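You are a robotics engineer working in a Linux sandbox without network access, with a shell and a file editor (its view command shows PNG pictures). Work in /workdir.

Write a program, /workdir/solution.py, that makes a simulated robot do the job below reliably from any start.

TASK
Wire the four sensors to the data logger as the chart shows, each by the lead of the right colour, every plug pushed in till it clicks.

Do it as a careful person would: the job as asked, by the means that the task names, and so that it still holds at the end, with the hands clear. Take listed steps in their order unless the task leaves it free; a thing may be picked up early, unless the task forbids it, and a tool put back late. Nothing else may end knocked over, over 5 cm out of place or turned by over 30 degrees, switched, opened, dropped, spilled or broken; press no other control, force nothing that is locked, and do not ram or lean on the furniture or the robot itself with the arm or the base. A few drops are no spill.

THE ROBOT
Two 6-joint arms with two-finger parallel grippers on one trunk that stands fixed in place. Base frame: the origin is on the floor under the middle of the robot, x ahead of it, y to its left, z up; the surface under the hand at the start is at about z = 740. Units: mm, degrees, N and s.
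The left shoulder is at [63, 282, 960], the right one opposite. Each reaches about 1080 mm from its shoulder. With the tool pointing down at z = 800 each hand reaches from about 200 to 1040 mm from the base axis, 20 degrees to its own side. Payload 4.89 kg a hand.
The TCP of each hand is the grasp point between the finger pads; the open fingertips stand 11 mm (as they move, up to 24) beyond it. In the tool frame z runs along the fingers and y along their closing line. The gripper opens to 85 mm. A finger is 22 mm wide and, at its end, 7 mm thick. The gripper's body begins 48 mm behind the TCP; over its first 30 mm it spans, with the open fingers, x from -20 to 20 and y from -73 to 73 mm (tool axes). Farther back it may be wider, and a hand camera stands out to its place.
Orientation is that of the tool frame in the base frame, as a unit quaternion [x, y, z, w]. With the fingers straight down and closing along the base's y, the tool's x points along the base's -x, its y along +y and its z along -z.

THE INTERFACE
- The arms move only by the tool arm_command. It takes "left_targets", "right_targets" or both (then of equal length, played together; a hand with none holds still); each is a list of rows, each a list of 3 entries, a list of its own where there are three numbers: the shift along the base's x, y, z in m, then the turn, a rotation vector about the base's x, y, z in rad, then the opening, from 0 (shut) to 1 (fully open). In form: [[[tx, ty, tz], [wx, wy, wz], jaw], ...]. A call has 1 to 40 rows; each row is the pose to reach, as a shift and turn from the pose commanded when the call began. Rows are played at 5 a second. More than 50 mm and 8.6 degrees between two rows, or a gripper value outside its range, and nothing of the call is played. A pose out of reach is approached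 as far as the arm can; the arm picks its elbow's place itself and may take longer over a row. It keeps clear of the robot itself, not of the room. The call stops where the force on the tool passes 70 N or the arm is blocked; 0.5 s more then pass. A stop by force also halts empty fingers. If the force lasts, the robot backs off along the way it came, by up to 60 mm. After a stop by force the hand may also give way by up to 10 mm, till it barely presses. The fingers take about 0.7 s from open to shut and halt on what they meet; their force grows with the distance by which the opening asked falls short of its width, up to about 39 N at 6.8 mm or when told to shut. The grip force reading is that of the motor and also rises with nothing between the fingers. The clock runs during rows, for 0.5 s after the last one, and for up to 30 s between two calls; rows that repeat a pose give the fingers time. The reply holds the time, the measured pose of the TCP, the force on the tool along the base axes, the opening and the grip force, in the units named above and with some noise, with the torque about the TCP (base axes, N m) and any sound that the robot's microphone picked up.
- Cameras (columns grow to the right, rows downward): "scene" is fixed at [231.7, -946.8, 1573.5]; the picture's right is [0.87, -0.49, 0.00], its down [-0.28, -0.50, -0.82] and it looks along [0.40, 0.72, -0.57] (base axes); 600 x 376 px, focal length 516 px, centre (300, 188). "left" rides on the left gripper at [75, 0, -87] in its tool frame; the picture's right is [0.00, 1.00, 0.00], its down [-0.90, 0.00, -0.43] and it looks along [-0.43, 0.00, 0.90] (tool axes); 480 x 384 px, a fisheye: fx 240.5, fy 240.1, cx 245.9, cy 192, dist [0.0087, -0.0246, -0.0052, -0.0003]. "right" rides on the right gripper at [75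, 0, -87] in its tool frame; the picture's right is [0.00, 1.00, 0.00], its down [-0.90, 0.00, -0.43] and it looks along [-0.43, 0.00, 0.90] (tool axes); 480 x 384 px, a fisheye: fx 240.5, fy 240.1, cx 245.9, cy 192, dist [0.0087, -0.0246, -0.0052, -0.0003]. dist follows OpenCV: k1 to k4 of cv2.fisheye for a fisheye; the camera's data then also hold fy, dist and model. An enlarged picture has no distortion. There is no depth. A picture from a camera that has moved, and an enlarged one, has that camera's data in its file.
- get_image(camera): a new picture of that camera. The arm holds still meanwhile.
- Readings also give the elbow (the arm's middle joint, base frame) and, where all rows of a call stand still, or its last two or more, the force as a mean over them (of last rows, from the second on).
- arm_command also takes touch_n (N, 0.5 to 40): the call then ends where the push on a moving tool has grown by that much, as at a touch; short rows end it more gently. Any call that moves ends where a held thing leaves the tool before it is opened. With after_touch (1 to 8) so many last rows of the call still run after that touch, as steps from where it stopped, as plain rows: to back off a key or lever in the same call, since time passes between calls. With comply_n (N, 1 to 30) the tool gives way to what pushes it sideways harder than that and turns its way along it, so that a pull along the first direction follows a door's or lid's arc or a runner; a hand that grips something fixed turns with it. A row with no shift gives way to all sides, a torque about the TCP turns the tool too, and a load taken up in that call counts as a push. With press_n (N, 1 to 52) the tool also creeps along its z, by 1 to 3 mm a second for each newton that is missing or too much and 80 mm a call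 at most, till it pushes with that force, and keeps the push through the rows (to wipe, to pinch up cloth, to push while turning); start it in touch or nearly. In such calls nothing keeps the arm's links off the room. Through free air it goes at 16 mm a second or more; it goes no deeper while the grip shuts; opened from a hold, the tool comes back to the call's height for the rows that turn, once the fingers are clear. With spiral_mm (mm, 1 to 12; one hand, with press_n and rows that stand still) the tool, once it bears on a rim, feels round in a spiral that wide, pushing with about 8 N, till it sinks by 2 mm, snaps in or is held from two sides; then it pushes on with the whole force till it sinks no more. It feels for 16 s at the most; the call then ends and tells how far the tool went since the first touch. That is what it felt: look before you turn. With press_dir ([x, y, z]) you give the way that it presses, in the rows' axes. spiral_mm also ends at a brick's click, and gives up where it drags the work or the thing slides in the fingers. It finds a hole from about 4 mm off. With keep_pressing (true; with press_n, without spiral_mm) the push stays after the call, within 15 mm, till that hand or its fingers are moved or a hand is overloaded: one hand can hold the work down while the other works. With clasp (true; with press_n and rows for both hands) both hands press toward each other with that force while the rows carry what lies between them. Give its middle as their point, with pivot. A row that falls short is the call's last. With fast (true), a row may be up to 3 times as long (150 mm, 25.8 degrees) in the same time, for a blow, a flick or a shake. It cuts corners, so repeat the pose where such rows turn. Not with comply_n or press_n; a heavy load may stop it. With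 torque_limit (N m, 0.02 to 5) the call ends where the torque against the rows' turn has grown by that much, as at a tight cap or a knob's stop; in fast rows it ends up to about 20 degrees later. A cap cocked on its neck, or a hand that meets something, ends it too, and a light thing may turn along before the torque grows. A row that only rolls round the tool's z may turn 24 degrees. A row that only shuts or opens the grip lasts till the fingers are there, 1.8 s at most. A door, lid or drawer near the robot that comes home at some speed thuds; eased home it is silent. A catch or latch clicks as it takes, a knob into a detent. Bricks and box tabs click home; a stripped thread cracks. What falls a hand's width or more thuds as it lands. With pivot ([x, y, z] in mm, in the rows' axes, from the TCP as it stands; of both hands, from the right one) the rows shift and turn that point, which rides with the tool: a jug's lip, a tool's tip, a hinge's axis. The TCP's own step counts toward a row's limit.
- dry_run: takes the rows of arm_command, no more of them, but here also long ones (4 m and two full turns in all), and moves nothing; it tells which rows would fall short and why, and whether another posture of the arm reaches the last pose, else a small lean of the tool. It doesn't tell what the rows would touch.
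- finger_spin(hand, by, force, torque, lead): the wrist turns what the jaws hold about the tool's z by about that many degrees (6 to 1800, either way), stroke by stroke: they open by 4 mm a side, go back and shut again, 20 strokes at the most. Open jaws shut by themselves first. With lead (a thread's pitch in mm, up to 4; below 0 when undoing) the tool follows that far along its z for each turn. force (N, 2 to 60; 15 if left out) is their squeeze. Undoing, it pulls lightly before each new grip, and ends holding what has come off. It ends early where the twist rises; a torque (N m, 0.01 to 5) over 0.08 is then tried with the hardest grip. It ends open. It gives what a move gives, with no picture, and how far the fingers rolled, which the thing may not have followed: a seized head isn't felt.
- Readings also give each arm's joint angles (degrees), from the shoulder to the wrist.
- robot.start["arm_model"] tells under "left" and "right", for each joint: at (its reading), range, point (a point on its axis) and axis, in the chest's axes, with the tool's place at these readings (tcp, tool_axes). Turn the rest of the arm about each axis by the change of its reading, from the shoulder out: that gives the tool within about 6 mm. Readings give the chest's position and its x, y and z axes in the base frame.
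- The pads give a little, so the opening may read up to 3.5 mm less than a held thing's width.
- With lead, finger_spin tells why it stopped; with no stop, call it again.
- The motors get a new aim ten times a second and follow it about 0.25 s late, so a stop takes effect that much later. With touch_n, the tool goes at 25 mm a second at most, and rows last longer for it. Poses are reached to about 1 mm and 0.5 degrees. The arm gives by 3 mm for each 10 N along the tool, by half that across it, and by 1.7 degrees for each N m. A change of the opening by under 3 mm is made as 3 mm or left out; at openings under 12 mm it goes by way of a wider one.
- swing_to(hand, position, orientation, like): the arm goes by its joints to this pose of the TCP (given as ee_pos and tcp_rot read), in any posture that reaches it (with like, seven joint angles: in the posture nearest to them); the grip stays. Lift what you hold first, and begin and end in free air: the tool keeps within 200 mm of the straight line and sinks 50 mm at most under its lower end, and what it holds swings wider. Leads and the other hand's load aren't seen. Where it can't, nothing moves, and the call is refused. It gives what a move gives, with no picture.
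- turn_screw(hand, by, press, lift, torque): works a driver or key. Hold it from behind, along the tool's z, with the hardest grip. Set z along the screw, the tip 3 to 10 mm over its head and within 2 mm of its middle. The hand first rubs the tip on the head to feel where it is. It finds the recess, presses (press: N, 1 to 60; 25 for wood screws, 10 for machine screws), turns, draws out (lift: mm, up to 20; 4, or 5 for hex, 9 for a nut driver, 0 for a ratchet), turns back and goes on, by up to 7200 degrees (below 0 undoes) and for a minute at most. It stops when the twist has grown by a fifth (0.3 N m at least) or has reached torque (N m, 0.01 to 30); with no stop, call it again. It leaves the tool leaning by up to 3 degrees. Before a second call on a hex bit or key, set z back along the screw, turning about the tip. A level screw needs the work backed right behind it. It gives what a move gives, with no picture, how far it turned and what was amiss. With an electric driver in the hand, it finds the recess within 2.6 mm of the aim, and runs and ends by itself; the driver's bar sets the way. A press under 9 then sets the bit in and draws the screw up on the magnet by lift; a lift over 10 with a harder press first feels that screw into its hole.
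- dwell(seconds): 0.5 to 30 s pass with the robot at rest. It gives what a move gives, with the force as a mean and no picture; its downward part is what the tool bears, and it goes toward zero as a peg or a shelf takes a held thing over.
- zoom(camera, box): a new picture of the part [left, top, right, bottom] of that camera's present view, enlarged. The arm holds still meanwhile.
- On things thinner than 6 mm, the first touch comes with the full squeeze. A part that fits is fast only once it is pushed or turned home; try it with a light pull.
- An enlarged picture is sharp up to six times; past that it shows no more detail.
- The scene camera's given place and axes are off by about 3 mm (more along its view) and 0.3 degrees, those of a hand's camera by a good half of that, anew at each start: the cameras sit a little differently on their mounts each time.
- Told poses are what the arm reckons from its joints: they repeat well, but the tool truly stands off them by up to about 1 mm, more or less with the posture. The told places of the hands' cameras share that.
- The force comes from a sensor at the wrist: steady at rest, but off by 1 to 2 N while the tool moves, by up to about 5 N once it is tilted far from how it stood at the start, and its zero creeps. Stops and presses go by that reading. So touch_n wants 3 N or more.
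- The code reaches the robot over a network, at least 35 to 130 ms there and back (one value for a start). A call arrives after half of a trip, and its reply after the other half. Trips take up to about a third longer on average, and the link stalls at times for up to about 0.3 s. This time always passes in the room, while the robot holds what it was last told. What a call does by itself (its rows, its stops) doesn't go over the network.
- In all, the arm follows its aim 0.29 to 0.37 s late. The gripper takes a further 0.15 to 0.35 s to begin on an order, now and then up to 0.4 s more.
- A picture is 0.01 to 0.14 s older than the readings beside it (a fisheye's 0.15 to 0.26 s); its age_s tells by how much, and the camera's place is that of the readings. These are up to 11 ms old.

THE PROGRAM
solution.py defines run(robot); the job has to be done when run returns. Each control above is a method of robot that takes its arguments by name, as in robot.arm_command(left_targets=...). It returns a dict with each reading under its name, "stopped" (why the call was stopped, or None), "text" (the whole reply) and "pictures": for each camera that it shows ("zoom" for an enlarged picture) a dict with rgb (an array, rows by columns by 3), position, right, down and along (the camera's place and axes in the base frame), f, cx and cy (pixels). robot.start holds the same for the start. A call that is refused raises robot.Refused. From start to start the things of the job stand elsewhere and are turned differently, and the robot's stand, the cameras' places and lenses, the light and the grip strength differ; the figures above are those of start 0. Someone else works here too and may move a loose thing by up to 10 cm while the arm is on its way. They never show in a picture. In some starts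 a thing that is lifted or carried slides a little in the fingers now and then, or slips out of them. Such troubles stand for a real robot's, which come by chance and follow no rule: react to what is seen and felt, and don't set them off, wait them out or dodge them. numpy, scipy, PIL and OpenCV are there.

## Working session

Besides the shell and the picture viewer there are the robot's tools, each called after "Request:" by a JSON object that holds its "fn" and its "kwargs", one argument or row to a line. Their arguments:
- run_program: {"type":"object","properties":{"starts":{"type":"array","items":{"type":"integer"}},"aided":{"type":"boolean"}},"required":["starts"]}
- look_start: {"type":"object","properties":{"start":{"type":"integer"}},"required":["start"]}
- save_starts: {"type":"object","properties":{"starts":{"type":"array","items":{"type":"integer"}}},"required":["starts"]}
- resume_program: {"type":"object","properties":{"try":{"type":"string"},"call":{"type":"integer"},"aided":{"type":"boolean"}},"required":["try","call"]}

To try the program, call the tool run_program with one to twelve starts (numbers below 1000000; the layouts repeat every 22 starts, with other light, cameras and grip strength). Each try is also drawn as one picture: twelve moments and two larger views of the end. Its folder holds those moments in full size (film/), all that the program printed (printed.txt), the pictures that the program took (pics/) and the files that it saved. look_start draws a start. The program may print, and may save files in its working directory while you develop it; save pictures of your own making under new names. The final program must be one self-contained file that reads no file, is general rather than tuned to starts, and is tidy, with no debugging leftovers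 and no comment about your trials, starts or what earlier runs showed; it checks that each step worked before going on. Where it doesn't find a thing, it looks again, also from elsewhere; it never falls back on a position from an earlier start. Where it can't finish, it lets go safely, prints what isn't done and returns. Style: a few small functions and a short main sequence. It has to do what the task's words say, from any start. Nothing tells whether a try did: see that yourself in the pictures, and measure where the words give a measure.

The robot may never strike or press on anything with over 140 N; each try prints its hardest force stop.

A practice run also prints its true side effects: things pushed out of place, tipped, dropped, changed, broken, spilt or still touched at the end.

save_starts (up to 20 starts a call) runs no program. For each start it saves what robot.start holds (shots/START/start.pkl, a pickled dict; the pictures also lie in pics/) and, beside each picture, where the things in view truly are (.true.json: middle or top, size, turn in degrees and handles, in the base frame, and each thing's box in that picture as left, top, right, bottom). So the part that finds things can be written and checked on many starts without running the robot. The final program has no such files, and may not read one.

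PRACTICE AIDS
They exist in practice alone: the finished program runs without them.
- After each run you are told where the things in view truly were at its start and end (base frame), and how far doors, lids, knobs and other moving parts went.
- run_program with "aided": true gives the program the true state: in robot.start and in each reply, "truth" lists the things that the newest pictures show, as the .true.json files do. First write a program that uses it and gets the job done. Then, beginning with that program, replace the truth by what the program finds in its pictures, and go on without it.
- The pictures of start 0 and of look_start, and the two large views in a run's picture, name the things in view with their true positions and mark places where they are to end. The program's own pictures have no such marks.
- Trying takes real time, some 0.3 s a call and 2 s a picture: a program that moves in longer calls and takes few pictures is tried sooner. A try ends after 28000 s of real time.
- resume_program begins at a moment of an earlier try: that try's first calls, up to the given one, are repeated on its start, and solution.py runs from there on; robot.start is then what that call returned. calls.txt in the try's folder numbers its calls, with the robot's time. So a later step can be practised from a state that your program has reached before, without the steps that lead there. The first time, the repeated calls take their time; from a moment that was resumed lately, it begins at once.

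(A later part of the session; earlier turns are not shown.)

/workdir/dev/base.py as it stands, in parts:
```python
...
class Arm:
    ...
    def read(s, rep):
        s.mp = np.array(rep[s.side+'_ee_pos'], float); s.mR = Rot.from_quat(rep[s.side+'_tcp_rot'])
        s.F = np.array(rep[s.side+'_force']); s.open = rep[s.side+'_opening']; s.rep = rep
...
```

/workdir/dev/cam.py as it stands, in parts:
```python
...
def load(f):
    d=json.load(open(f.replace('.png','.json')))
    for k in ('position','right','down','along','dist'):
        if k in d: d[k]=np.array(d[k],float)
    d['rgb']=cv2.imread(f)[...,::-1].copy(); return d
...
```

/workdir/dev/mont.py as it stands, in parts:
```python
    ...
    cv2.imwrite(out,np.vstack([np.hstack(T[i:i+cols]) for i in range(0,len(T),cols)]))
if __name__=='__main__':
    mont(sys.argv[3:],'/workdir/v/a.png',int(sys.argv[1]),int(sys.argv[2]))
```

View /workdir/v/a.png

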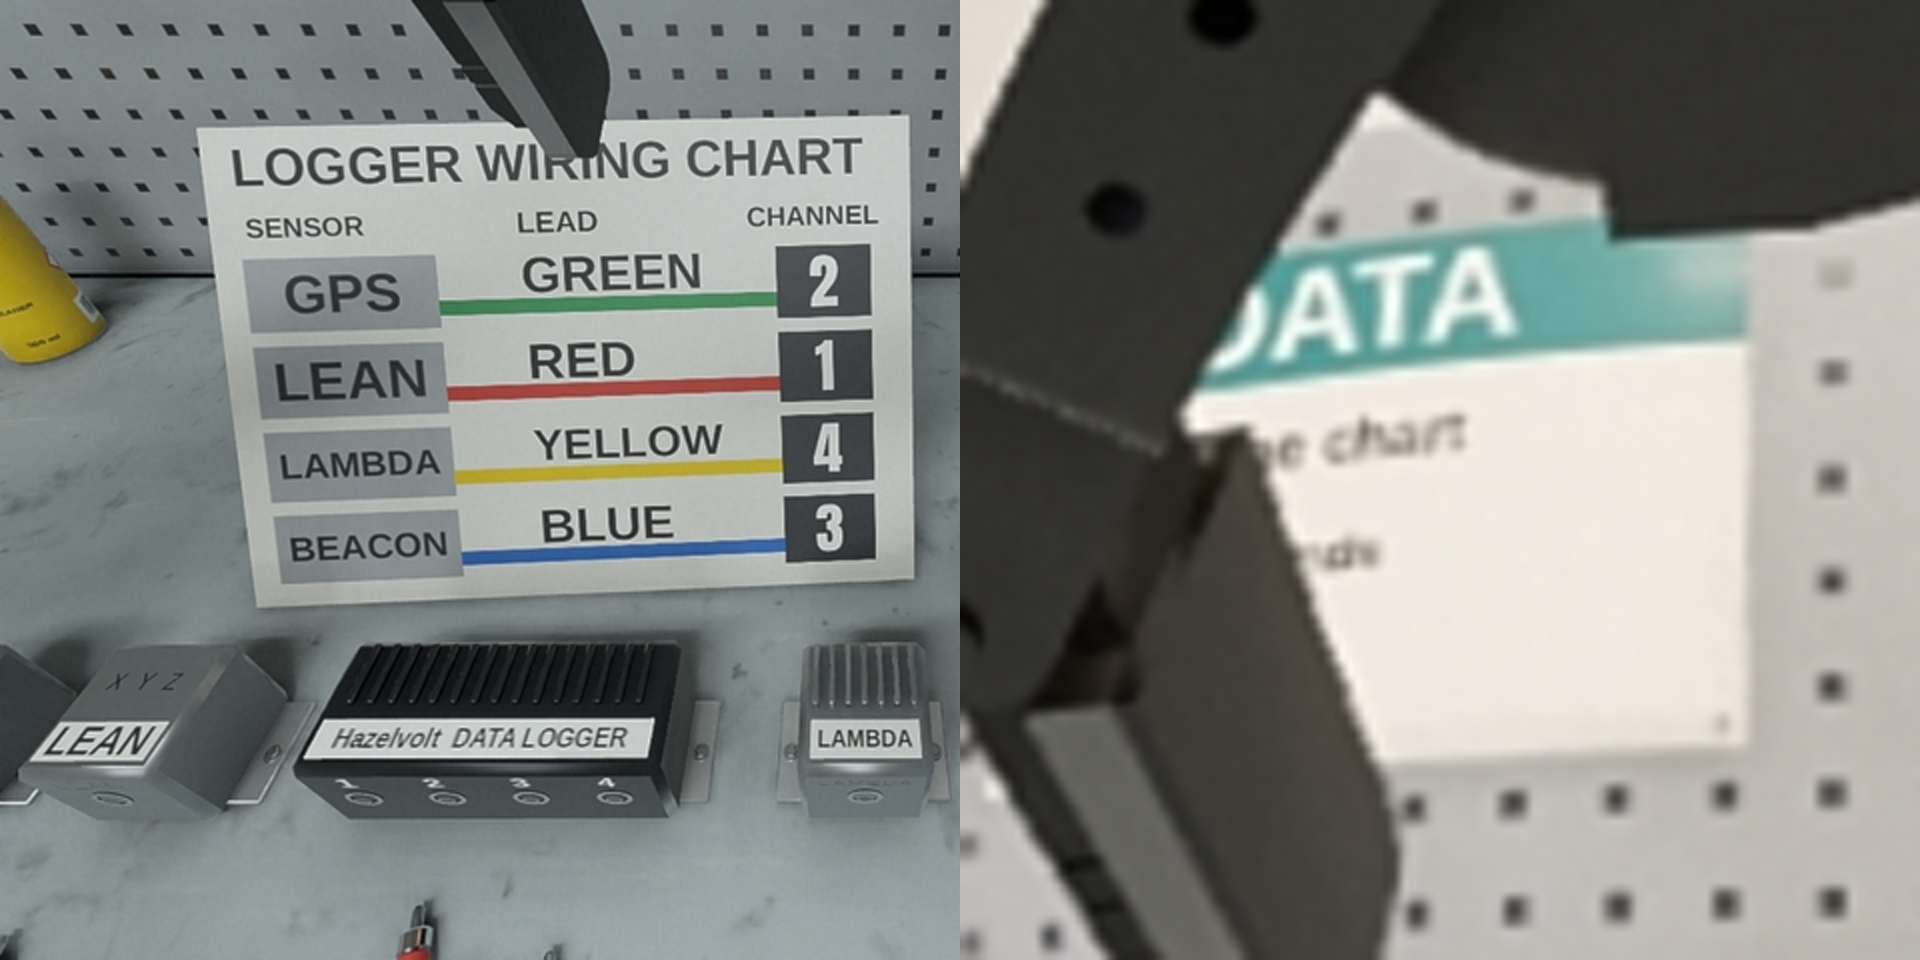

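```bash
cd /workdir; cat > dev/p1_see.py <<'E'
"""Wires four sensors to a data logger as the wiring chart on the bench shows.

The hand cameras read the chart and the labels, and find the sockets and the plugs.
Each plug is picked off the bench, lined up with its socket by sight, pushed in till
it clicks and tried with a light pull. Lengths are in mm, in the base frame.
"""
from dataclasses import dataclass

import cv2
import numpy as np
from scipy import ndimage, optimize
from scipy.spatial.transform import Rotation

BENCH = 740.0
LYING = BENCH + 7.0      # height of a lying plug's axis
SOCKET = BENCH + 40.0    # height of the sockets
X, Y, Z = np.eye(3)

SENSORS = ("GPS", "LEAN", "LAMBDA", "BEACON")
CHANNELS = ("1", "2", "3", "4")
# Hue in degrees, and chroma as a share of the bench's brightness.
COLOURS = {"red": (5, 0.65), "yellow": (50, 0.85), "green": (134, 0.38), "blue": (215, 0.6)}

# A plug's outline: (distance from its middle toward the pin, radius).
CORD = ((-34.0, 2.5), (-26.0, 2.5))
BOOT = ((-26.0, 3.2), (-13.5, 5.2))
BODY = ((-13.5, 6.0), (-12.3, 7.0), (6.0, 7.0), (7.0, 6.2))
COLLAR = 14.0            # this shoulder meets the box when the plug is home
TIP = 26.0


# ---------------------------------------------------------------- pictures

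def project(pic, points):
    """Pixel (column, row) of base-frame points."""
    axes = np.array([pic["right"], pic["down"], pic["along"]])
    x, y, z = np.moveaxis((np.asarray(points) - pic["position"]) @ axes.T, -1, 0)
    if pic.get("model") == "fisheye":
        r = np.hypot(x, y) + 1e-9
        t = np.minimum(np.arctan2(r, z), 1.4)
        scale = t * np.polyval([*pic["dist"][::-1], 1.0], t * t) / r
    else:
        scale = 1 / np.maximum(z, 1.0)
    return np.stack([pic["cx"] + pic["f"] * scale * x, pic["cy"] + pic.get("fy", pic["f"]) * scale * y], -1)


def sample(pic, layer, points):
    """Values of a layer of the picture at a 2-D array of points; nan outside the picture."""
    pixels = project(pic, points).astype(np.float32)
    return cv2.remap(layer, pixels, None, cv2.INTER_LINEAR, borderValue=np.nan)


def grid(origin, down, right, downs, rights):
    """A flat 2-D array of points."""
    return origin + np.multiply.outer(downs, down)[:, None] + np.multiply.outer(rights, right)[None]


def grey(pic):
    return pic["rgb"].astype(np.float32).mean(2) + 8


def colour_layers(pic):
    """For each lead colour its strength per pixel: about 1 on such a lead, 0 elsewhere."""
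    rgb = cv2.GaussianBlur(pic["rgb"].astype(np.float32) + 1, (0, 0), 0.6)
    light = rgb.mean(2)
    lit = light > np.median(light)
    rgb /= np.median(rgb[lit] / light[lit, None], axis=0) * np.percentile(light, 85)
    hue, saturation, value = cv2.split(cv2.cvtColor(rgb.astype(np.float32), cv2.COLOR_RGB2HSV))
    return {name: saturation * value / chroma * (np.abs((hue - centre + 180) % 360 - 180) < 22)
            for name, (centre, chroma) in COLOURS.items()}


# ---------------------------------------------------------------- reading

def word_shape(ink):
    """A patch cropped to its lettering, as a vector of unit length."""
    ink = np.nan_to_num(ink - np.nanmedian(ink)).clip(0)
    rows, cols = np.nonzero(ink >= 0.5 * np.percentile(ink, 98))
    top, bottom, left, right = np.percentile(rows, 0.5), np.percentile(rows, 99.5), *np.percentile(cols, [0.3, 99.7])
    crop = ink[int(top):int(bottom) + 1, int(left):int(right) + 1]
    shape = cv2.GaussianBlur(cv2.resize(crop.astype(np.float32), (64, 20), interpolation=cv2.INTER_AREA), (0, 0), 1.3)
    shape = (shape - shape.mean()).ravel()
    return shape / (np.linalg.norm(shape) + 1e-9)


def read_words(patches, words):
    """Which of the words each patch shows, each word once, and the weakest likeness."""
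    models = []
    for word in words:
        canvas = np.zeros((70, 50 * len(word) + 20), np.uint8)
        cv2.putText(canvas, word, (8, 55), cv2.FONT_HERSHEY_SIMPLEX, 2, 255, 7, cv2.LINE_AA)
        models.append(word_shape(canvas.astype(np.float32)))
    likeness = np.array([word_shape(patch) for patch in patches]) @ np.array(models).T
    rows, cols = optimize.linear_sum_assignment(likeness, maximize=True)
    #DEV likeness_log.append(likeness)
    return [words[k] for k in cols], likeness[rows, cols].min()


def chart_bar(layer):
    """The two ends of the longest thin, roughly level bar of one colour, or None."""
    labels, count = ndimage.label(layer > 0.4)
    bars = []
    for k in np.nonzero(np.bincount(labels.ravel())[1:] > 120)[0] + 1:
        pixels = np.argwhere(labels == k)[:, ::-1].astype(float)
        middle = pixels.mean(0)
        _, spread, (way, _) = np.linalg.svd(pixels - middle, full_matrices=False)
        if spread[0] > 12 * spread[1] and abs(way[0]) > 0.7:
            way = way * np.sign(way[0])
            along = (pixels - middle) @ way
            bars.append([middle + along.max() * way, middle + along.min() * way])
    return max(bars, key=lambda bar: np.linalg.norm(bar[0] - bar[1]), default=None)


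def read_chart(pic):
    """{colour: (sensor, channel)} from a hand's picture, in which the chart is upside down."""
    bars = {colour: chart_bar(layer) for colour, layer in colour_layers(pic).items()}
    if any(bar is None for bar in bars.values()):
        return None
    order = sorted(bars, key=lambda colour: -np.mean(bars[colour], axis=0)[1])
    ends = np.array([bars[colour] for colour in order]).reshape(-1, 2)
    flat = np.array([(u, v) for v in range(4) for u in (0.0, 1.0)])
    to_picture, _ = cv2.findHomography(flat, ends)
    if to_picture is None or np.abs(cv2.perspectiveTransform(flat[None], to_picture)[0] - ends).max() > 4:
        return None

    def cell(row, left, right):
        us, vs = np.meshgrid(np.arange(left, right, 0.004), row + np.arange(-0.52, 0.22, 0.016))
        pixels = cv2.perspectiveTransform(np.dstack([us, vs]), to_picture).astype(np.float32)
        return cv2.remap(grey(pic), pixels, None, cv2.INTER_LINEAR, borderValue=np.nan)

    names = [-cell(row, -0.56, -0.02) for row in range(4)]
    digits = [cell(row, 1.04, 1.25) for row in range(4)]
    if any(np.isnan(patch).any() for patch in names + digits):
        return None
    #DEV patch_log.extend(names + digits)
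    (sensors, a), (channels, b) = read_words(names, SENSORS), read_words(digits, CHANNELS)
    return dict(zip(order, zip(sensors, channels))) if min(a, b) > 0.25 else None


# ---------------------------------------------------------------- sockets

def ring_score(pic, shade, centres):
    """How much each place of a 2-D array looks like a socket: a bright ring round a dark hole."""
    turns = np.linspace(0, 2 * np.pi, 12, endpoint=False)

    def circle(radius):
        return np.array([sample(pic, shade, centres + radius * (np.cos(t) * Y + np.sin(t) * Z)) for t in turns])

    ring, inside, outside = circle(7.2), circle(4.9), circle(10.2)
    hole = sample(pic, shade, centres)
    rim = np.sort(ring - np.maximum(inside, outside), axis=0)[1:7].mean(0)
    depth = np.minimum(ring, inside + 0.5).min(0) - hole
    even = outside.std(0) + inside.std(0)
    return np.nan_to_num(np.minimum(rim, 0.3) * 2 + np.minimum(depth, 0.6) - even, nan=-1)


def find_rings(pic):
    """The sockets in one picture: (score, place) each."""
    shade = np.log(cv2.GaussianBlur(grey(pic), (0, 0), 0.6))
    places = grid(pic["position"] * [1, 1, 0] + SOCKET * Z, X, Y, np.arange(120, 460, 2.0), np.arange(-350, 350, 1.25))
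    lit = np.isfinite(sample(pic, shade, places))
    places = places[lit.any(1)][:, lit.any(0)]
    score = ring_score(pic, shade, places)
    peaks = (score == ndimage.maximum_filter(score, 15)) & (score > 0.1)
    rings = []
    for place in places[peaks]:
        near = grid(place, X, Y, np.arange(-3, 3.1, 0.25), np.arange(-1.5, 1.6, 0.25))
        fine = ndimage.gaussian_filter(ring_score(pic, shade, near), 1.5)
        rings.append((fine.max(), near.reshape(-1, 3)[fine.argmax()]))
    return rings


def label_patch(pic, place, half_width):
    """The lettering on the box's face above a socket."""
    return sample(pic, grey(pic), grid(place, -Z, -Y, np.arange(-27, -11, 0.25), np.arange(-half_width, half_width, 0.25)))
E
cat > dev/t1.py <<'E'
import sys,glob,time; sys.path.insert(0,'/workdir/dev')
from cam import load
exec(open('/workdir/dev/p1_see.py').read().replace('#DEV ',''))
np.set_printoptions(precision=2,suppress=True,linewidth=200)
import itertools
def margin(L):
    s=sorted(sum(L[i,p[i]] for i in range(4)) for p in itertools.permutations(range(4))); return s[-1]-s[-2]
def tile(P,cols,w=140,h=56):
    T=[cv2.resize(cv2.normalize(np.nan_to_num(p,nan=np.nanmedian(p)),None,0,255,cv2.NORM_MINMAX).astype(np.uint8),(w,h)) for p in P]
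    while len(T)%cols:T.append(T[0]*0)
    return np.vstack([np.hstack(T[i:i+cols]) for i in range(0,len(T),cols)])
patch_log=[];likeness_log=[]
if __name__=='__main__':
  for d in sorted(glob.glob('/workdir/runs/007_*')):
    Z_=sorted(glob.glob(d+'/pics/*zoom.png'))
    for f in Z_[:2]:
        likeness_log.clear(); r=read_chart(load(f))
        print(d[-2:],r and ' '.join(c[0]+s[:3]+n for c,(s,n) in r.items()),[(round(margin(L),2),round(float(L.max(1).min()),2)) for L in likeness_log])
  cv2.imwrite('/workdir/v/a.png',tile(patch_log,8))
  LP=[]
  for d in sorted(glob.glob('/workdir/runs/007_*')):
    Z_=sorted(glob.glob(d+'/pics/*zoom.png'))
    t=time.time();s=''
    for f in Z_[2:]:
        p=load(f); R=sorted(find_rings(p),key=lambda r:-r[1][1])
        s+=' | '+' '.join(f'({q[0]:.0f},{q[1]:.0f}:{sc:.2f})' for sc,q in R)
        LP+=[label_patch(p,q,29) for sc,q in R]
    print(d[-2:],round(time.time()-t,1),s)
  cv2.imwrite('/workdir/v/b.png',tile(LP,12))
  a=cv2.imread('/workdir/v/a.png');b=cv2.imread('/workdir/v/b.png'); a=np.pad(a,((0,0),(0,b.shape[1]-a.shape[1]),(0,0)))
  cv2.imwrite('/workdir/v/a.png',np.vstack([a[:400],b]))
E
python3 dev/t1.py
```

```text
22 gGPS2 rLEA1 yLAM4 bBEA3 [(np.float32(1.39), 0.83), (np.float32(0.73), 0.64)]
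22 gGPS2 rLEA1 yLAM4 bBEA3 [(np.float32(1.33), 0.85), (np.float32(0.7), 0.66)]
23 gGPS2 rLEA1 yLAM4 bBEA3 [(np.float32(1.33), 0.82), (np.float32(0.74), 0.71)]
23 gGPS2 rLEA1 yLAM4 bBEA3 [(np.float32(1.25), 0.77), (np.float32(0.66), 0.7)]
24 gGPS2 rLEA1 yLAM4 bBEA3 [(np.float32(1.28), 0.79), (np.float32(0.69), 0.65)]
24 gGPS2 rLEA1 yLAM4 bBEA3 [(np.float32(1.3), 0.77), (np.float32(0.74), 0.69)]
25 gGPS2 rLEA1 yLAM4 bBEA3 [(np.float32(1.29), 0.81), (np.float32(0.65), 0.64)]
25 gGPS2 rLEA1 yLAM4 bBEA3 [(np.float32(1.36), 0.82), (np.float32(0.61), 0.64)]
26 None []
26 None []
27 gGPS2 rLEA1 yLAM4 bBEA3 [(np.float32(1.3), 0.81), (np.float32(0.61), 0.67)]
27 gGPS2 rLEA1 yLAM4 bBEA3 [(np.float32(1.36), 0.8), (np.float32(0.7), 0.72)]
28 gGPS2 rLEA1 yLAM4 bBEA3 [(np.float32(1.38), 0.82), (np.float32(0.7), 0.7)]
28 gGPS2 rLEA1 yLAM4 bBEA3 [(np.float32(1.37), 0.82), (np.float32(0.67), 0.63)]
29 None []
29 gGPS2 rLEA1 yLAM4 bBEA3 [(np.float32(1.35), 0.81), (np.float32(0.75), 0.67)]
30 None []
30 gGPS2 rLEA1 yLAM4 bBEA3 [(np.float32(1.26), 0.79), (np.float32(0.66), 0.72)]
31 gGPS2 rLEA1 yLAM4 bBEA3 [(np.float32(1.37), 0.81), (np.float32(0.7), 0.71)]
31 None []
32 None []
32 gGPS2 rLEA1 yLAM4 bBEA3 [(np.float32(1.4), 0.86), (np.float32(0.72), 0.59)]
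22 0.6  | (880,177:0.91) (880,58:0.82) (879,20:0.85) (880,-22:0.73) (878,-59:0.68) | (880,295:0.93) (929,232:0.10) (751,214:0.20) (880,177:0.96) | (882,-182:0.86) (932,-200:0.08) (881,-302:0.93) (776,-338:0.19) (930,-343:0.11) | (882,58:0.68) (883,19:0.73) (882,-22:0.72) (882,-62:0.80) (760,-167:0.11) (882,-182:0.84) (932,-200:0.11)
23 0.5  | (834,202:0.75) (835,82:0.84) (836,-38:0.60) (836,-78:0.56) | (834,202:0.72) | (706,-233:0.15) (835,-280:0.86) (878,-318:0.05) (835,-400:1.02) | (837,81:0.80) (836,-40:0.79) (835,-81:0.81) (835,-120:0.94) (719,-129:0.19) (835,-160:0.98)
24 0.5  | (782,180:0.88) (781,63:0.58) (781,24:0.64) (781,-16:0.43) | (782,297:0.96) (855,235:0.11) | (786,-181:0.21) (822,-202:0.10) (788,-301:0.98) (707,-339:0.20) | (783,18:0.68) (784,-21:0.53) (785,-60:0.63) (786,-180:0.94)
25 0.5  | (690,153:0.16) (757,145:0.36) (836,111:0.84) (750,99:0.16) (836,71:0.71) (709,47:0.15) (836,30:0.60) (837,-10:0.61) | (837,353:0.92) (837,232:0.78) | (835,-250:0.67) (875,-283:0.12) (743,-299:0.15) | (837,67:0.51) (837,27:0.64) (837,-12:0.72) (836,-132:0.91)
26 0.5  | (880,112:1.04) (880,73:0.99) (879,34:0.91) (879,-5:0.94) (878,-122:0.84) | (879,348:0.90) (751,254:0.17) (879,230:0.85) | (883,-248:0.81) (930,-280:0.06) (779,-297:0.18) | (885,111:0.92) (885,71:0.73) (885,31:0.82) (884,-9:0.89) (884,-129:0.88)
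27 0.5  | (751,180:0.21) (785,145:0.26) (880,132:0.88) (766,35:0.03) (879,15:0.73) (879,-25:0.65) (879,-65:0.94) (879,-103:0.57) | (880,249:0.89) | (884,-229:0.70) (884,-349:0.91) (778,-374:0.15) | (886,135:0.86) (885,12:0.98) (885,-28:0.99) (885,-68:1.00) (788,-83:0.15) (885,-108:1.01)
28 0.5  | (781,181:0.75) (780,62:0.93) (780,21:0.64) (779,-17:0.54) | (782,302:0.79) (857,237:0.11) | (819,-197:0.12) (785,-298:1.00) (705,-335:0.22) (822,-338:0.01) | (786,19:0.44) (785,-21:0.59) (785,-60:0.65) (697,-64:0.05) (816,-154:0.05) (785,-179:0.86) (819,-197:0.14)
29 0.5  | (833,178:0.68) (994,164:0.09) (995,151:0.08) (834,58:0.96) (834,18:0.76) (835,-22:0.66) (834,-62:0.62) | (834,298:0.89) (834,178:0.83) | (831,-180:0.86) (872,-197:0.08) (797,-210:0.07) (832,-298:0.93) (741,-336:0.23) (872,-338:0.04) | (830,53:0.57) (830,14:0.60) (831,-23:0.63) (831,-63:0.68) (716,-164:0.03) (831,-180:0.85) (873,-197:0.08)
30 0.5  | (882,183:0.84) (881,64:0.94) (881,25:0.98) (881,-15:0.95) (878,-52:0.81) | (884,302:0.85) (882,182:0.86) | (879,-179:0.78) (879,-298:0.88) (776,-335:0.17) | (879,57:0.96) (879,17:1.00) (879,-21:0.99) (879,-61:1.01) (786,-166:0.36) (755,-171:0.10) (878,-180:0.79)
31 0.5  | (830,112:0.91) (831,71:0.94) (831,31:0.87) (831,-8:0.79) | (830,350:0.93) (830,231:0.83) | (833,-249:0.67) (874,-282:0.12) (741,-299:0.17) (843,-325:0.09) | (833,69:0.62) (832,29:0.65) (833,-10:0.68) (833,-130:0.70)
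32 0.5  | (768,113:0.34) (887,110:1.03) (887,70:0.91) (887,29:0.83) (887,-11:0.84) (887,-131:0.89) | (888,350:0.88) (888,230:0.84) | (879,-248:0.93) (926,-281:0.07) (776,-297:0.20) | (879,108:0.46) (880,69:0.52) (879,29:0.58) (879,-11:0.66) (760,-71:0.05) (760,-128:0.11) (880,-129:0.96) (711,-182:0.07)
```

View /workdir/v/a.png

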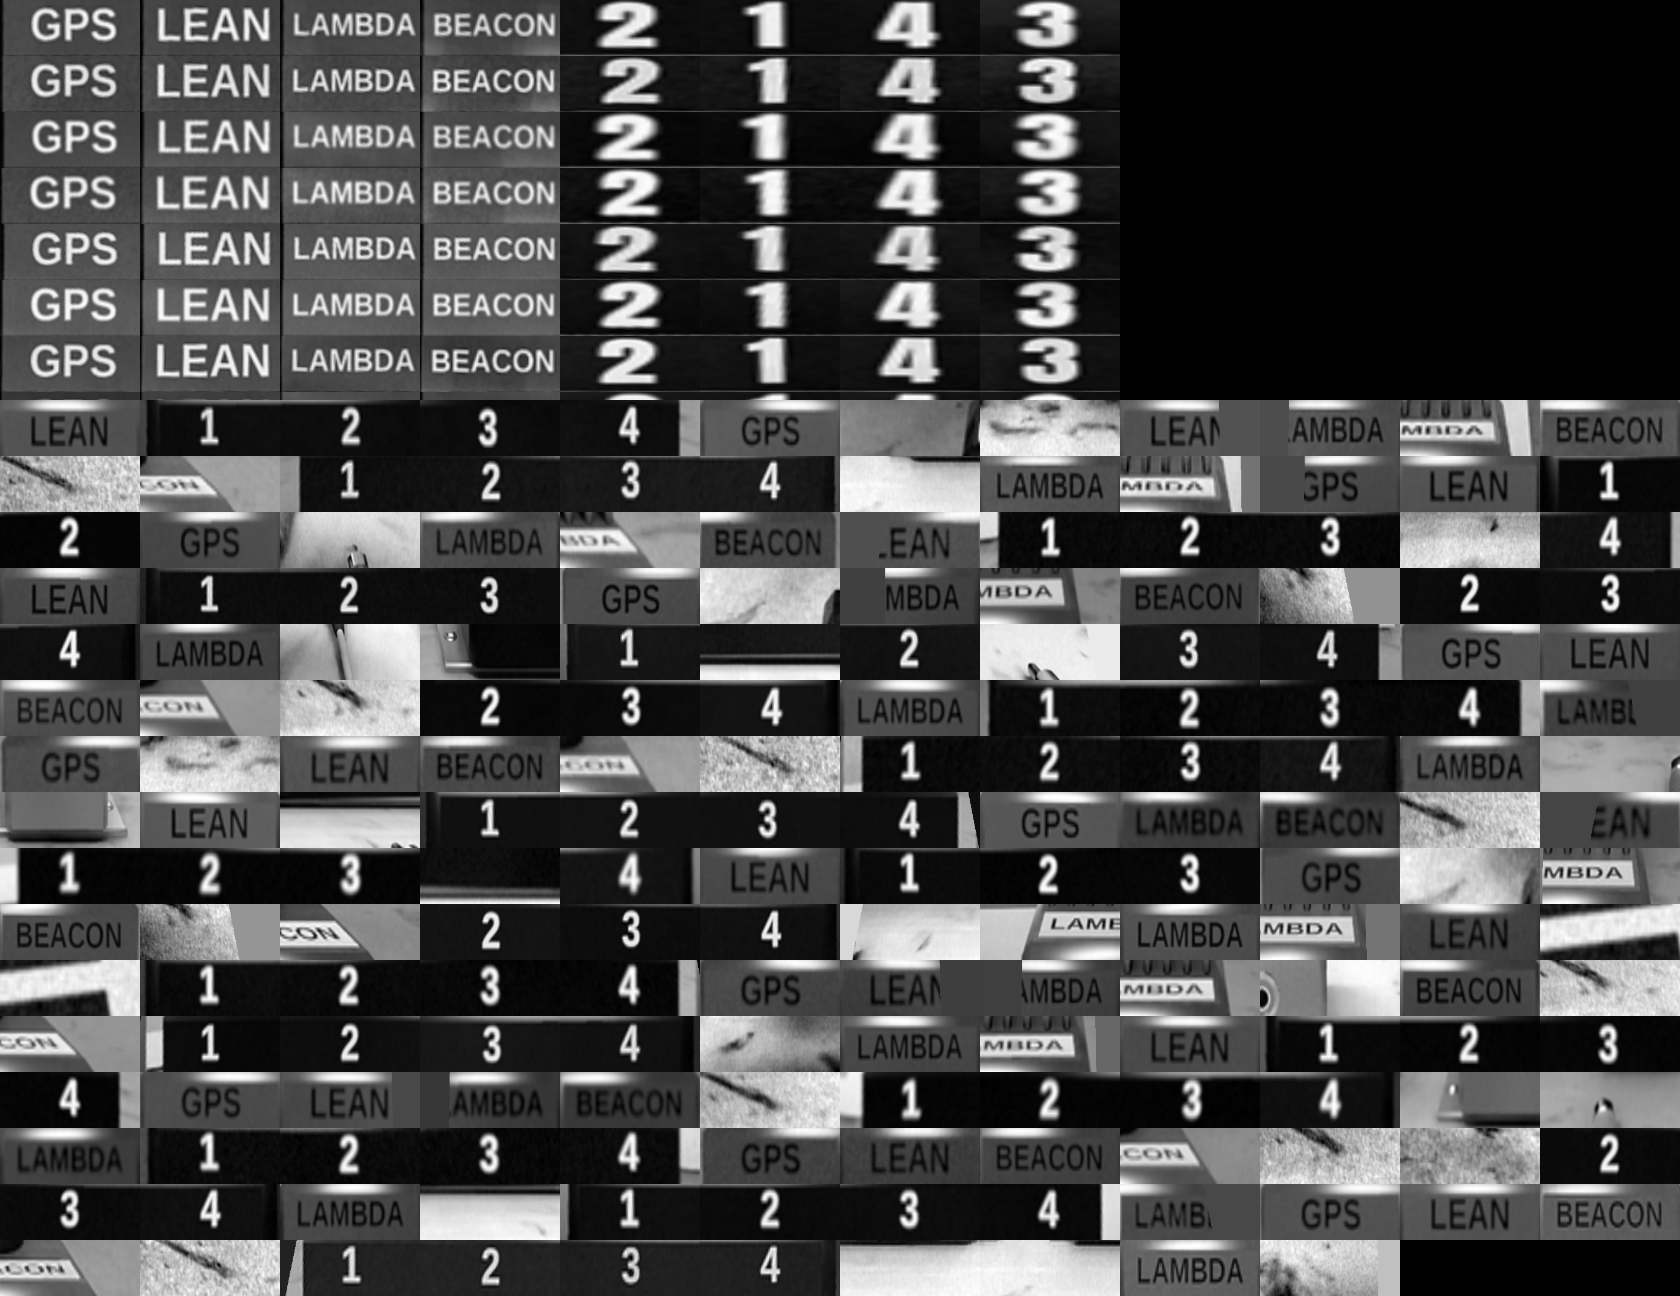

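```bash
cd /workdir; python3 - <<'E'
s=open('dev/p1_see.py').read()
i=s.index('def label_patch')
s=s[:i]+'''def label_patch(pic, place):
    """The box's face above a socket, where its name or number stands, by the picture's brightness."""
    face = grid(place, -Z, -Y, np.arange(-25.5, -12, 0.25), np.arange(-27.5, 27.5, 0.25))
    return sample(pic, grey(pic) / np.percentile(grey(pic), 60), face)


def find_sockets(pics):
    """{sensor or channel: place of its socket}, or None unless all eight are seen and read."""
    rings = [(score, place, label_patch(pic, place)) for pic in pics for score, place in find_rings(pic) if score > 0.3]
    rings = sorted((ring for ring in rings if np.isfinite(ring[2]).all()), key=lambda ring: -ring[0])
    front = np.median([place[0] for _, place, _ in rings[:8]]) if rings else 0
    row = []
    for _, place, patch in rings:
        if abs(place[0] - front) < 14 and all(abs(place[1] - other[1]) > 20 for other, _ in row):
            row.append((place, patch))
    if len(row) < 8:
        return None
    row = sorted(row[:8], key=lambda socket: np.median(socket[1]))
    digits = [ndimage.white_tophat(patch[:, 70:150], (1, 40)) for _, patch in row[:4]]
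    names = [ndimage.black_tophat(patch, (1, 40)) for _, patch in row[4:]]
    #DEV patch_log.extend(names + digits)
    (channels, a), (sensors, b) = read_words(digits, CHANNELS), read_words(names, SENSORS)
    return dict(zip(channels + sensors, (place for place, _ in row))) if min(a, b) > 0.25 else None


# ---------------------------------------------------------------- plugs

@dataclass
class Plug:
    colour: str
    place: np.ndarray    # its middle
    yaw: float           # where the pin points, in rad
    pitch: float = 0.0
    score: float = 0.0

    @property
    def axis(self):
        return heading(self.yaw) * np.cos(self.pitch) + Z * np.sin(self.pitch)

    def at(self, distance):
        return self.place + distance * self.axis


def heading(yaw):
    return np.array([np.cos(yaw), np.sin(yaw), 0.0])


def outline(pic, plug, part):
    """Pixels on the rings that bound a part of the plug."""
    side = heading(plug.yaw + np.pi / 2)
    turns = np.linspace(0, 2 * np.pi, 24, endpoint=False)
    circle = np.outer(np.cos(turns), side) + np.outer(np.sin(turns), np.cross(plug.axis, side))
    return project(pic, np.concatenate([plug.at(s) + radius * circle for s, radius in part]))


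class PlugView:
    """The window of a picture round one plug, to compare with drawings of the plug."""

    def __init__(self, pic, layers, plug):
        self.pic = pic
        reach = [project(pic, plug.place + 40 * way) for way in (X, -X, Y, -Y, X + Y, -X - Y, X - Y, Y - X)]
        self.low = np.clip(np.min(reach, 0).astype(int), 0, np.array(pic["rgb"].shape[1::-1]) - 8)
        high = np.maximum(np.max(reach, 0).astype(int), self.low + 8)
        window = np.s_[self.low[1]:high[1], self.low[0]:high[0]]
        self.seen = np.clip(layers[plug.colour][window] * 3 - 0.6, 0, 1)
        others = sum(layer[window] for colour, layer in layers.items() if colour != plug.colour)
        self.open = cv2.erode((others < 0.3).astype(np.float32), None)

    def draw(self, plug, parts):
        canvas = np.zeros(self.seen.shape, np.uint8)
        for part, value in sorted(parts, key=lambda p: -np.linalg.norm(plug.at(p[0][0][0]) - self.pic["position"])):
            corners = np.round((outline(self.pic, plug, part) - self.low) * 16).astype(np.int32)
            cv2.fillConvexPoly(canvas, cv2.convexHull(corners), value, cv2.LINE_AA, 4)
        return canvas.astype(np.float32) / 255

    def misfit(self, plug, weight):
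        return (self.draw(plug, ((CORD, 255), (BOOT, 0), (BODY, 255))) - self.seen) * weight

    def weight(self, plug):
        return self.draw(plug, [(((CORD[0][0], 7.0), (-20.0, 9.0), (9.0, 9.0), (-CORD[0][0], 4.0)), 255)]) * self.open

    def score(self, plug):
        """1 where the plug's drawing matches the picture, 0 or less where it is no better than nothing."""
        body = (self.draw(plug, [(BODY, 255)]) * (1 + self.open) / 2).sum()
        return 1 - (self.misfit(plug, self.weight(plug)) ** 2).sum() / body if body > 20 else 0.0

    def fit(self, plug, freedoms):
        """The plug moved to match the picture; freedoms are among "x", "y", "z", "yaw" and "pitch"."""
        def moved(steps):
            d = dict.fromkeys(("x", "y", "z", "yaw", "pitch"), 0.0) | dict(zip(freedoms, steps))
            return Plug(plug.colour, plug.place + [d["x"], d["y"], d["z"]], plug.yaw + d["yaw"] / 20, plug.pitch + d["pitch"] / 20)

        steps = np.zeros(len(freedoms))
        for probe in (1.5, 1.5, 1.0, 1.0, 0.5, 0.5, 0.3, 0.3):
            weight = self.weight(moved(steps))
            slopes = np.array([(self.misfit(moved(steps + d), weight) - self.misfit(moved(steps - d), weight)).ravel()
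                               for d in probe * np.eye(len(steps))]).T / (2 * probe)
            normal = slopes.T @ slopes + 0.1 * np.eye(len(steps))
            steps -= np.linalg.solve(normal, slopes.T @ self.misfit(moved(steps), weight).ravel()).clip(-3, 3)
        best = moved(steps)
        best.score = self.score(best)
        return best


def find_plugs(pic, area, colours=COLOURS):
    """The plugs that lie in an area of the bench, given as ranges of x and y; the likeliest first."""
    layers = colour_layers(pic)
    places = grid(LYING * Z, X, Y, np.arange(*area[0]), np.arange(*area[1]))
    plugs = []
    for colour in colours:
        top_view = np.nan_to_num(sample(pic, np.clip(layers[colour] * 3 - 0.6, 0, 1), places))
        bulk = cv2.GaussianBlur(top_view, (0, 0), 5)
        peaks = np.nonzero((bulk == ndimage.maximum_filter(bulk, 21)) & (bulk > 0.45))
        for place in places[peaks][np.argsort(-bulk[peaks])[:8]]:
            guesses = [Plug(colour, place + 3.5 * heading(yaw), yaw) for yaw in np.radians(np.arange(-180, 180, 15))]
            view = PlugView(pic, layers, guesses[0])
            plugs.append(view.fit(max(guesses, key=view.score), ("x", "y", "yaw")))
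    return sorted(plugs, key=lambda plug: -plug.score)
'''
s=s.replace("CORD = ((-34.0, 2.5)","CORD = ((-38.0, 2.5)").replace("np.arange(-0.52, 0.22, 0.016)","np.arange(-0.52, 0.2, 0.016)").replace("cell(row, -0.56, -0.02)","cell(row, -0.54, -0.02)")
open('dev/p1_see.py','w').write(s)
E
cat > dev/t2.py <<'E'
from t1 import *
import json
for d in sorted(glob.glob('/workdir/runs/007_*')):
    Z_=sorted(glob.glob(d+'/pics/*zoom.png')); likeness_log.clear()
    r=find_sockets([load(f) for f in Z_[2:]])
    print(d[-2:],r and [k for k,v in sorted(r.items(),key=lambda kv:-kv[1][1])],[(round(float(margin(L)),2),round(float(L.max(1).min()),2)) for L in likeness_log])
E=[]
for d in sorted(glob.glob('/workdir/runs/007_*')):
    n=int(d[-2:])%22; T={}
    for f in glob.glob(f'/workdir/shots/{n}/pics/*.true.json'):
        for t in json.load(open(f))['things']:
            if 'plug' in t['name']: T[tuple(t['centre'])]=t
    s='';t0=time.time()
    for h in('left','right'):
        p=load(sorted(glob.glob(d+f'/pics/*{h}.png'))[-1]); y=p['position'][1]
        for q in find_plugs(p,((450,870),(y-300,y+300))):
            c=min(T,key=lambda c:np.linalg.norm(c-q.place)); e=q.place-c
            ey=(np.degrees(q.yaw)-T[c]['yaw']-90+180)%360-180
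            if np.linalg.norm(e)<10: E.append([e[0],e[1],ey,q.score]); s+=f' {q.colour[0]}{q.score:.2f}'+('' if abs(ey)<10 else f'YAW{ey:.0f}')
            elif q.score>.2: s+=f' F({q.colour[0]}{q.place[0]:.0f},{q.place[1]:.0f}:{q.score:.2f})'
        s+=' |'
    print(n,round(time.time()-t0,1),s)
print(np.percentile(E,[0,10,50,90,100],axis=0))
E
cd dev; python3 t2.py
```

```text
22 None [(0.14, 0.43), (0.62, 0.14)]
23 None [(0.11, 0.43), (0.1, 0.2)]
24 None [(0.13, 0.42), (0.62, 0.15)]
25 None [(0.15, 0.4), (0.52, 0.2)]
26 None [(0.05, 0.41), (0.06, 0.13)]
27 None [(0.01, 0.39), (0.7, 0.2)]
28 None [(0.13, 0.4), (0.79, 0.12)]
29 None [(0.11, 0.41), (0.69, 0.13)]
30 None [(0.11, 0.43), (0.09, 0.13)]
31 None [(0.09, 0.39), (0.56, 0.19)]
32 None [(0.11, 0.42), (0.01, 0.11)]
0 1.2  g0.88 F(r586,-17:0.75) r0.70YAW162 y0.69YAW163 r0.68YAW167 g0.67YAW165 F(r616,-18:0.40) F(r542,8:0.29) F(y634,-111:0.28) F(r668,-25:0.27) F(r630,-22:0.26) | r0.86 y0.73YAW-164 r0.73YAW-164 F(r589,-9:0.71) b0.69YAW161 b0.67YAW-167 y0.66YAW-168 F(r604,107:0.62) F(g516,83:0.59) F(y743,5:0.50) F(y781,-11:0.50) F(r568,111:0.44) F(r528,68:0.40) F(r725,85:0.33) F(r698,89:0.31) F(y677,28:0.27) F(y704,19:0.27) |
1 0.6  r0.86 g0.71YAW167 g0.62YAW166 y0.60YAW-104 | r0.88 y0.87 b0.68YAW-167 r0.67YAW-168 b0.65YAW167 y0.65YAW-168 |
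2 1.1  r0.90 g0.89 r0.87YAW-151 g0.86 F(r487,-19:0.75) y0.67YAW165 F(r523,-30:0.43) F(y480,-88:0.38) F(r579,-50:0.32) F(r560,-42:0.31) F(y657,-16:0.29) F(y617,-7:0.26) F(y540,3:0.26) F(y522,7:0.25) F(y566,-0:0.24) | r0.92 r0.90 b0.89 b0.86 y0.69YAW-164 g0.68YAW-163 y0.67YAW-165 F(r534,109:0.59) F(r620,85:0.33) F(y660,-15:0.26) |
3 0.8  r0.87 r0.87 y0.87 g0.86 y0.74YAW160 g0.64YAW169 F(r567,37:0.61) F(y543,71:0.54) F(y585,17:0.44) F(y658,4:0.40) F(y696,-0:0.28) | y0.88 r0.69YAW-164 b0.68YAW-165 F(y545,71:0.67) b0.64YAW-166 F(y555,42:0.51) F(y588,16:0.43) |
4 0.8  g0.89 g0.88 r0.86 y0.69YAW-167 r0.67YAW-166 y0.67YAW159 | y0.88 b0.87 y0.86 r0.86 b0.63YAW170 F(y780,109:0.39) F(r701,88:0.33) F(r674,96:0.31) F(y649,27:0.29) F(y719,-15:0.27) F(r632,107:0.24) |
5 0.6  g0.87 y0.72YAW162 g0.72YAW-158 r0.71YAW166 r0.61YAW169 | b0.84 r0.84 y0.73YAW166 y0.68YAW168 b0.68YAW-169 |
6 0.8  r0.87 r0.85 y0.72YAW164 y0.72YAW164 g0.69YAW164 g0.68YAW-165 F(r515,-40:0.51) F(r496,-24:0.50) F(r485,-0:0.32) F(y669,-51:0.30) | b0.92 b0.91 r0.85 F(y521,71:0.72) y0.71YAW-161 y0.68YAW-164 F(r492,2:0.61) F(r492,30:0.57) F(r523,71:0.47) F(y641,91:0.31) |
7 0.7  y0.88 r0.87 b0.85 g0.84 r0.71YAW163 g0.69YAW-163 F(b487,-93:0.42) F(y647,-53:0.31) | b0.89 y0.89 b0.78YAW-22 y0.66YAW168 r0.66YAW-166 F(r695,4:0.40) |
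8 0.7  y0.72YAW164 b0.71YAW157 r0.71YAW165 g0.68YAW-161 r0.65YAW168 g0.63YAW165 | y0.75YAW-163 r0.73YAW-160 b0.72YAW-168 b0.68YAW-166 y0.66YAW173 F(r549,64:0.39) F(r731,26:0.31) |
9 0.9  y0.88 g0.86 g0.83 y0.81 r0.72YAW165 r0.66YAW-166 F(y549,-31:0.30) F(y566,-24:0.30) F(y602,-10:0.29) F(y634,-2:0.28) F(y673,8:0.27) | b0.89 y0.89 b0.78YAW152 r0.71YAW-162 y0.63YAW172 F(r679,73:0.34) F(y674,12:0.30) F(y646,2:0.28) |
10 0.9  r0.86 r0.84 y0.73YAW158 g0.67YAW-164 y0.66YAW-169 g0.59YAW173 | r0.92 F(y635,98:0.68) b0.68YAW168 y0.67YAW-167 y0.65YAW-131 b0.63YAW168 F(r608,107:0.60) F(r635,93:0.55) F(y606,98:0.49) F(y754,109:0.30) F(r665,68:0.30) |
[[  -8.78   -5.31 -169.12    0.59]
 [  -7.15   -2.15 -166.22    0.65]
 [  -4.17    0.13    0.06    0.72]
 [  -0.93    2.13  166.89    0.89]
 [   1.58    4.42  173.4     0.92]]
```

```bash
cd /workdir/dev; cat > t3.py <<'E'
from t1 import *
for d in sorted(glob.glob('/workdir/runs/007_*'))[:6]:
    Z_=sorted(glob.glob(d+'/pics/*zoom.png')); likeness_log.clear()
    r=find_sockets([load(f) for f in Z_[2:]])
print(likeness_log)
cv2.imwrite('/workdir/v/a.png',tile(patch_log,8))
E
python3 t3.py
```

```text
[array([[ 0.45, -0.06,  0.24,  0.81],
       [ 0.13,  0.85,  0.36,  0.02],
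       [ 0.49,  0.53,  0.72,  0.21],
       [-0.05,  0.39,  0.18,  0.29]], dtype=float32), array([[ 0.8 ,  0.21,  0.04,  0.03],
       [-0.12,  0.2 ,  0.18, -0.11],
       [ 0.05,  0.86,  0.14,  0.09],
       [ 0.13, -0.07,  0.22,  0.76]], dtype=float32)]
```

View /workdir/v/a.png

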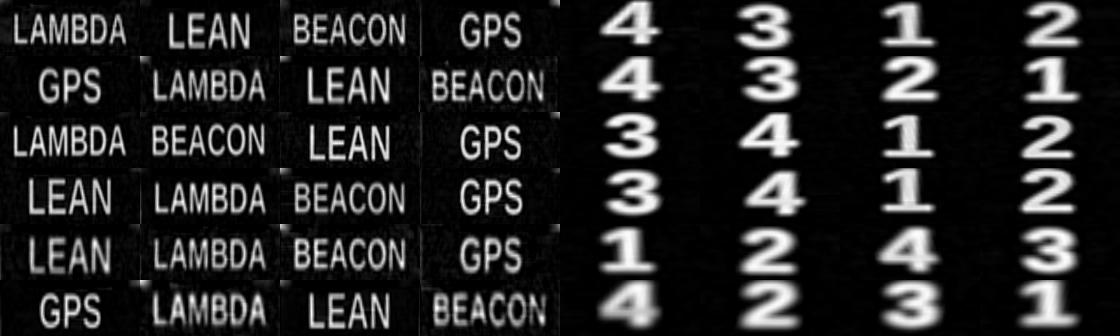

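```bash
cd /workdir/dev; python3 - <<'E'
s=open('p1_see.py').read()
i=s.index('def word_shape'); j=s.index('def chart_bar')
s=s[:i]+'''def word_likeness(patch, word):
    """The best correlation of a patch of bright lettering with the word, written at any likely size."""
    canvas = np.zeros((70, 50 * len(word) + 20), np.uint8)
    cv2.putText(canvas, word, (8, 55), cv2.FONT_HERSHEY_SIMPLEX, 2, 255, 7, cv2.LINE_AA)
    x, y, w, h = cv2.boundingRect(canvas)
    ink = cv2.resize(patch.astype(np.float32), (110, 30), interpolation=cv2.INTER_AREA)
    ink = np.pad((ink - np.median(ink)).clip(0), 3)
    best = 0.0
    for width in range(50, 112, 2) if len(word) > 1 else range(14, 70, 4):
        for height in range(14, 31, 2):
            model = cv2.resize(canvas[y:y + h, x:x + w], (width, height), interpolation=cv2.INTER_AREA).astype(np.float32)
            overlap = cv2.matchTemplate(ink, model, cv2.TM_CCORR).max() - ink.mean() * model.sum()
            spread = np.sqrt(((model ** 2).sum() - model.sum() ** 2 / ink.size) * ink.var() * ink.size)
            best = max(best, overlap / (spread + 1e-9))
    return best


def read_words(patches, words):
    """Which of the words each patch shows, each word once, and the weakest likeness."""
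    likeness = np.array([[word_likeness(patch, word) for word in words] for patch in patches])
    rows, cols = optimize.linear_sum_assignment(likeness, maximize=True)
    #DEV likeness_log.append(likeness)
    return [words[k] for k in cols], likeness[rows, cols].min()


'''+s[j:]
s=s.replace("min(a, b) > 0.25","min(a, b) > 0.45")
s=s.replace('''        self.seen = np.clip(layers[plug.colour][window] * 3 - 0.6, 0, 1)
''','''        self.seen = coverage(layers[plug.colour][window])
        self.dark = np.clip(2.2 - 3 * grey(pic)[window] / np.percentile(grey(pic)[window], 85), 0, 1) * (1 - self.seen)
''').replace("np.clip(layers[colour] * 3 - 0.6, 0, 1)","coverage(layers[colour])").replace('''# ---------------------------------------------------------------- reading''','''def coverage(layer):
    return np.clip(layer * 2 - 0.4, 0, 1)


# ---------------------------------------------------------------- reading''')
s=s.replace('''        return 1 - (self.misfit(plug, self.weight(plug)) ** 2).sum() / body if body > 20 else 0.0
''','''        boot = self.draw(plug, ((CORD, 0), (BOOT, 255), (BODY, 0))) * self.open
        if body < 20:
            return 0.0
        unexplained = (self.misfit(plug, self.weight(plug)) ** 2).sum() / body
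        return 1 - unexplained - 0.3 * ((1 - self.dark) * boot).sum() / (boot.sum() + 5)
''')
s=s.replace('''            plugs.append(view.fit(max(guesses, key=view.score), ("x", "y", "yaw")))
''','''            k = np.argmax([view.score(guess) for guess in guesses])
            either_way = [view.fit(guesses[i], ("x", "y", "yaw")) for i in (k, k - 12)]
            plugs.append(max(either_way, key=lambda plug: plug.score))
''').replace("place + 3.5 * heading(yaw)","place + 4 * heading(yaw)")
open('p1_see.py','w').write(s)
E
python3 t2.py; python3 t1.py 2>&1 | head -22 | cut -c1-120 | grep -v None | head -5
```

```text
22 ['GPS', 'LEAN', '1', '2', '3', '4', 'LAMBDA', 'BEACON'] [(0.11, 0.83), (0.57, 0.87)]
23 ['GPS', 'LEAN', '1', '2', '3', '4', 'LAMBDA', 'BEACON'] [(0.12, 0.84), (0.57, 0.85)]
24 ['GPS', 'LEAN', '1', '2', '3', '4', 'LAMBDA', 'BEACON'] [(0.12, 0.84), (0.57, 0.85)]
25 ['GPS', 'LEAN', '1', '2', '3', '4', 'LAMBDA', 'BEACON'] [(0.12, 0.83), (0.57, 0.86)]
26 ['GPS', 'LEAN', '1', '2', '3', '4', 'LAMBDA', 'BEACON'] [(0.08, 0.83), (0.58, 0.88)]
27 ['GPS', 'LEAN', '1', '2', '3', '4', 'LAMBDA', 'BEACON'] [(0.08, 0.85), (0.54, 0.84)]
28 ['GPS', 'LEAN', '1', '2', '3', '4', 'LAMBDA', 'BEACON'] [(0.15, 0.84), (0.55, 0.84)]
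29 ['GPS', 'LEAN', '1', '2', '3', '4', 'LAMBDA', 'BEACON'] [(0.09, 0.83), (0.55, 0.87)]
30 ['GPS', 'LEAN', '1', '2', '3', '4', 'LAMBDA', 'BEACON'] [(0.07, 0.84), (0.54, 0.86)]
31 ['GPS', 'LEAN', '1', '2', '3', '4', 'LAMBDA', 'BEACON'] [(0.08, 0.83), (0.56, 0.86)]
32 ['GPS', 'LEAN', '1', '2', '3', '4', 'LAMBDA', 'BEACON'] [(0.09, 0.82), (0.57, 0.88)]
0 1.0  g0.71 g0.69 r0.68 y0.68 r0.44YAW161 F(r585,-10:0.44) | r0.72 y0.70 r0.68 y0.47YAW-163 b0.44YAW-165 b0.40YAW161 |
1 0.9  g0.72 r0.66 g0.43YAW165 y0.36YAW-79 | r0.71 y0.70 r0.68 b0.68 b0.44YAW-167 y0.43YAW-167 |
2 1.1  r0.75 g0.72 r0.70YAW-151 g0.69 F(r489,-14:0.58) y0.44YAW163 | r0.77 r0.75 y0.73 y0.72 b0.72 b0.69 g0.44 |
3 0.9  g0.72 g0.72 y0.72 y0.72 r0.71 r0.69 | y0.70 r0.64 b0.42YAW-163 b0.39YAW-165 |
4 0.9  g0.74 r0.69 g0.68 r0.66 y0.53YAW162 y0.39YAW-25 | y0.69 b0.69 r0.65 b0.64 y0.62 |
5 0.9  r0.69 g0.69 g0.67 r0.46YAW164 y0.45YAW160 | y0.65 b0.63 y0.62YAW-162 r0.62 b0.42YAW-167 |
6 1.0  r0.67 r0.51YAW166 y0.50YAW163 y0.47YAW162 g0.42YAW162 g0.41YAW-163 F(r496,-24:0.36) | b0.73 b0.71 y0.48YAW-157 r0.44YAW168 y0.44YAW164 |
7 0.9  r0.70 r0.69 y0.67 g0.65 b0.65 g0.57 | b0.75 y0.74 b0.72 r0.72 y0.72 |
8 0.9  r0.70 g0.67 r0.67 y0.46YAW164 b0.44YAW152 g0.39YAW22 | b0.67 b0.67 y0.65 y0.46YAW-159 r0.45YAW-158 |
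9 0.8  r0.72 r0.71 g0.70 y0.70 g0.64 y0.63 | y0.73 y0.72 b0.70 b0.60YAW155 r0.44YAW-161 |
10 1.0  r0.70 r0.70 y0.68 g0.66 g0.66 y0.63 | r0.72 y0.45YAW-168 b0.42YAW165 b0.41YAW166 F(r608,107:0.36) y0.34YAW-114 |
[[  -8.9    -4.36 -167.57    0.34]
 [  -6.57   -2.16 -157.99    0.43]
 [  -3.14    0.1     0.18    0.67]
 [  -0.47    2.11  161.82    0.72]
 [   1.26    5.09  168.32    0.77]]
22 gGPS2 rLEA1 yLAM4 bBEA3 [(np.float32(0.56), 0.85), (np.float32(0.21), 0.82)]
22 gGPS2 rLEA1 yLAM4 bBEA3 [(np.float32(0.56), 0.87), (np.float32(0.23), 0.83)]
23 gGPS2 rLEA1 yLAM4 bBEA3 [(np.float32(0.52), 0.86), (np.float32(0.19), 0.83)]
23 gGPS2 rLEA1 yLAM4 bBEA3 [(np.float32(0.54), 0.87), (np.float32(0.2), 0.83)]
24 gGPS2 rLEA1 yLAM4 bBEA3 [(np.float32(0.56), 0.85), (np.float32(0.23), 0.82)]
```

```bash
cd /workdir/dev; cat >> t1.py <<'E'
def overlay(pic,plug,size=240,half=40):
    layers=colour_layers(pic); v=PlugView(pic,layers,plug); h,w=v.seen.shape
    crop=pic['rgb'][v.low[1]:v.low[1]+h,v.low[0]:v.low[0]+w]; s=size/max(h,w)
    out=[]
    for im in (crop,np.dstack([v.seen,v.dark,1-v.open])*255):
        im=cv2.resize(im.astype(np.uint8),None,fx=s,fy=s,interpolation=cv2.INTER_LINEAR)
        for part in (CORD,BOOT,BODY):
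            c=((outline(pic,plug,part)-v.low+.5)*s-.5).round().astype(np.int32); cv2.polylines(im,[cv2.convexHull(c)],True,(255,0,255),1)
        t=np.zeros((size,size,3),np.uint8); t[:im.shape[0],:im.shape[1]]=im[:size,:size]; out.append(t)
    cv2.putText(out[0],f'{plug.score:.2f}',(2,12),0,.45,(255,255,255),1)
    return np.hstack(out)[...,::-1]
def sheet(T,cols):
    T=list(T)
    while len(T)%cols:T.append(T[0]*0)
    cv2.imwrite('/workdir/v/a.png',np.vstack([np.hstack(T[i:i+cols]) for i in range(0,len(T),cols)]))
E
cat > t3.py <<'E'
from t1 import *
T=[]
for d,h in (('28','left'),('24','left')):
    p=load(sorted(glob.glob(f'/workdir/runs/007_start{d}/pics/*{h}.png'))[-1]); y=p['position'][1]
    T+=[overlay(p,q) for q in find_plugs(p,((450,870),(y-300,y+300)))[:6]]
sheet(T,3)
E
python3 t3.py
```

```text
(no output)
```

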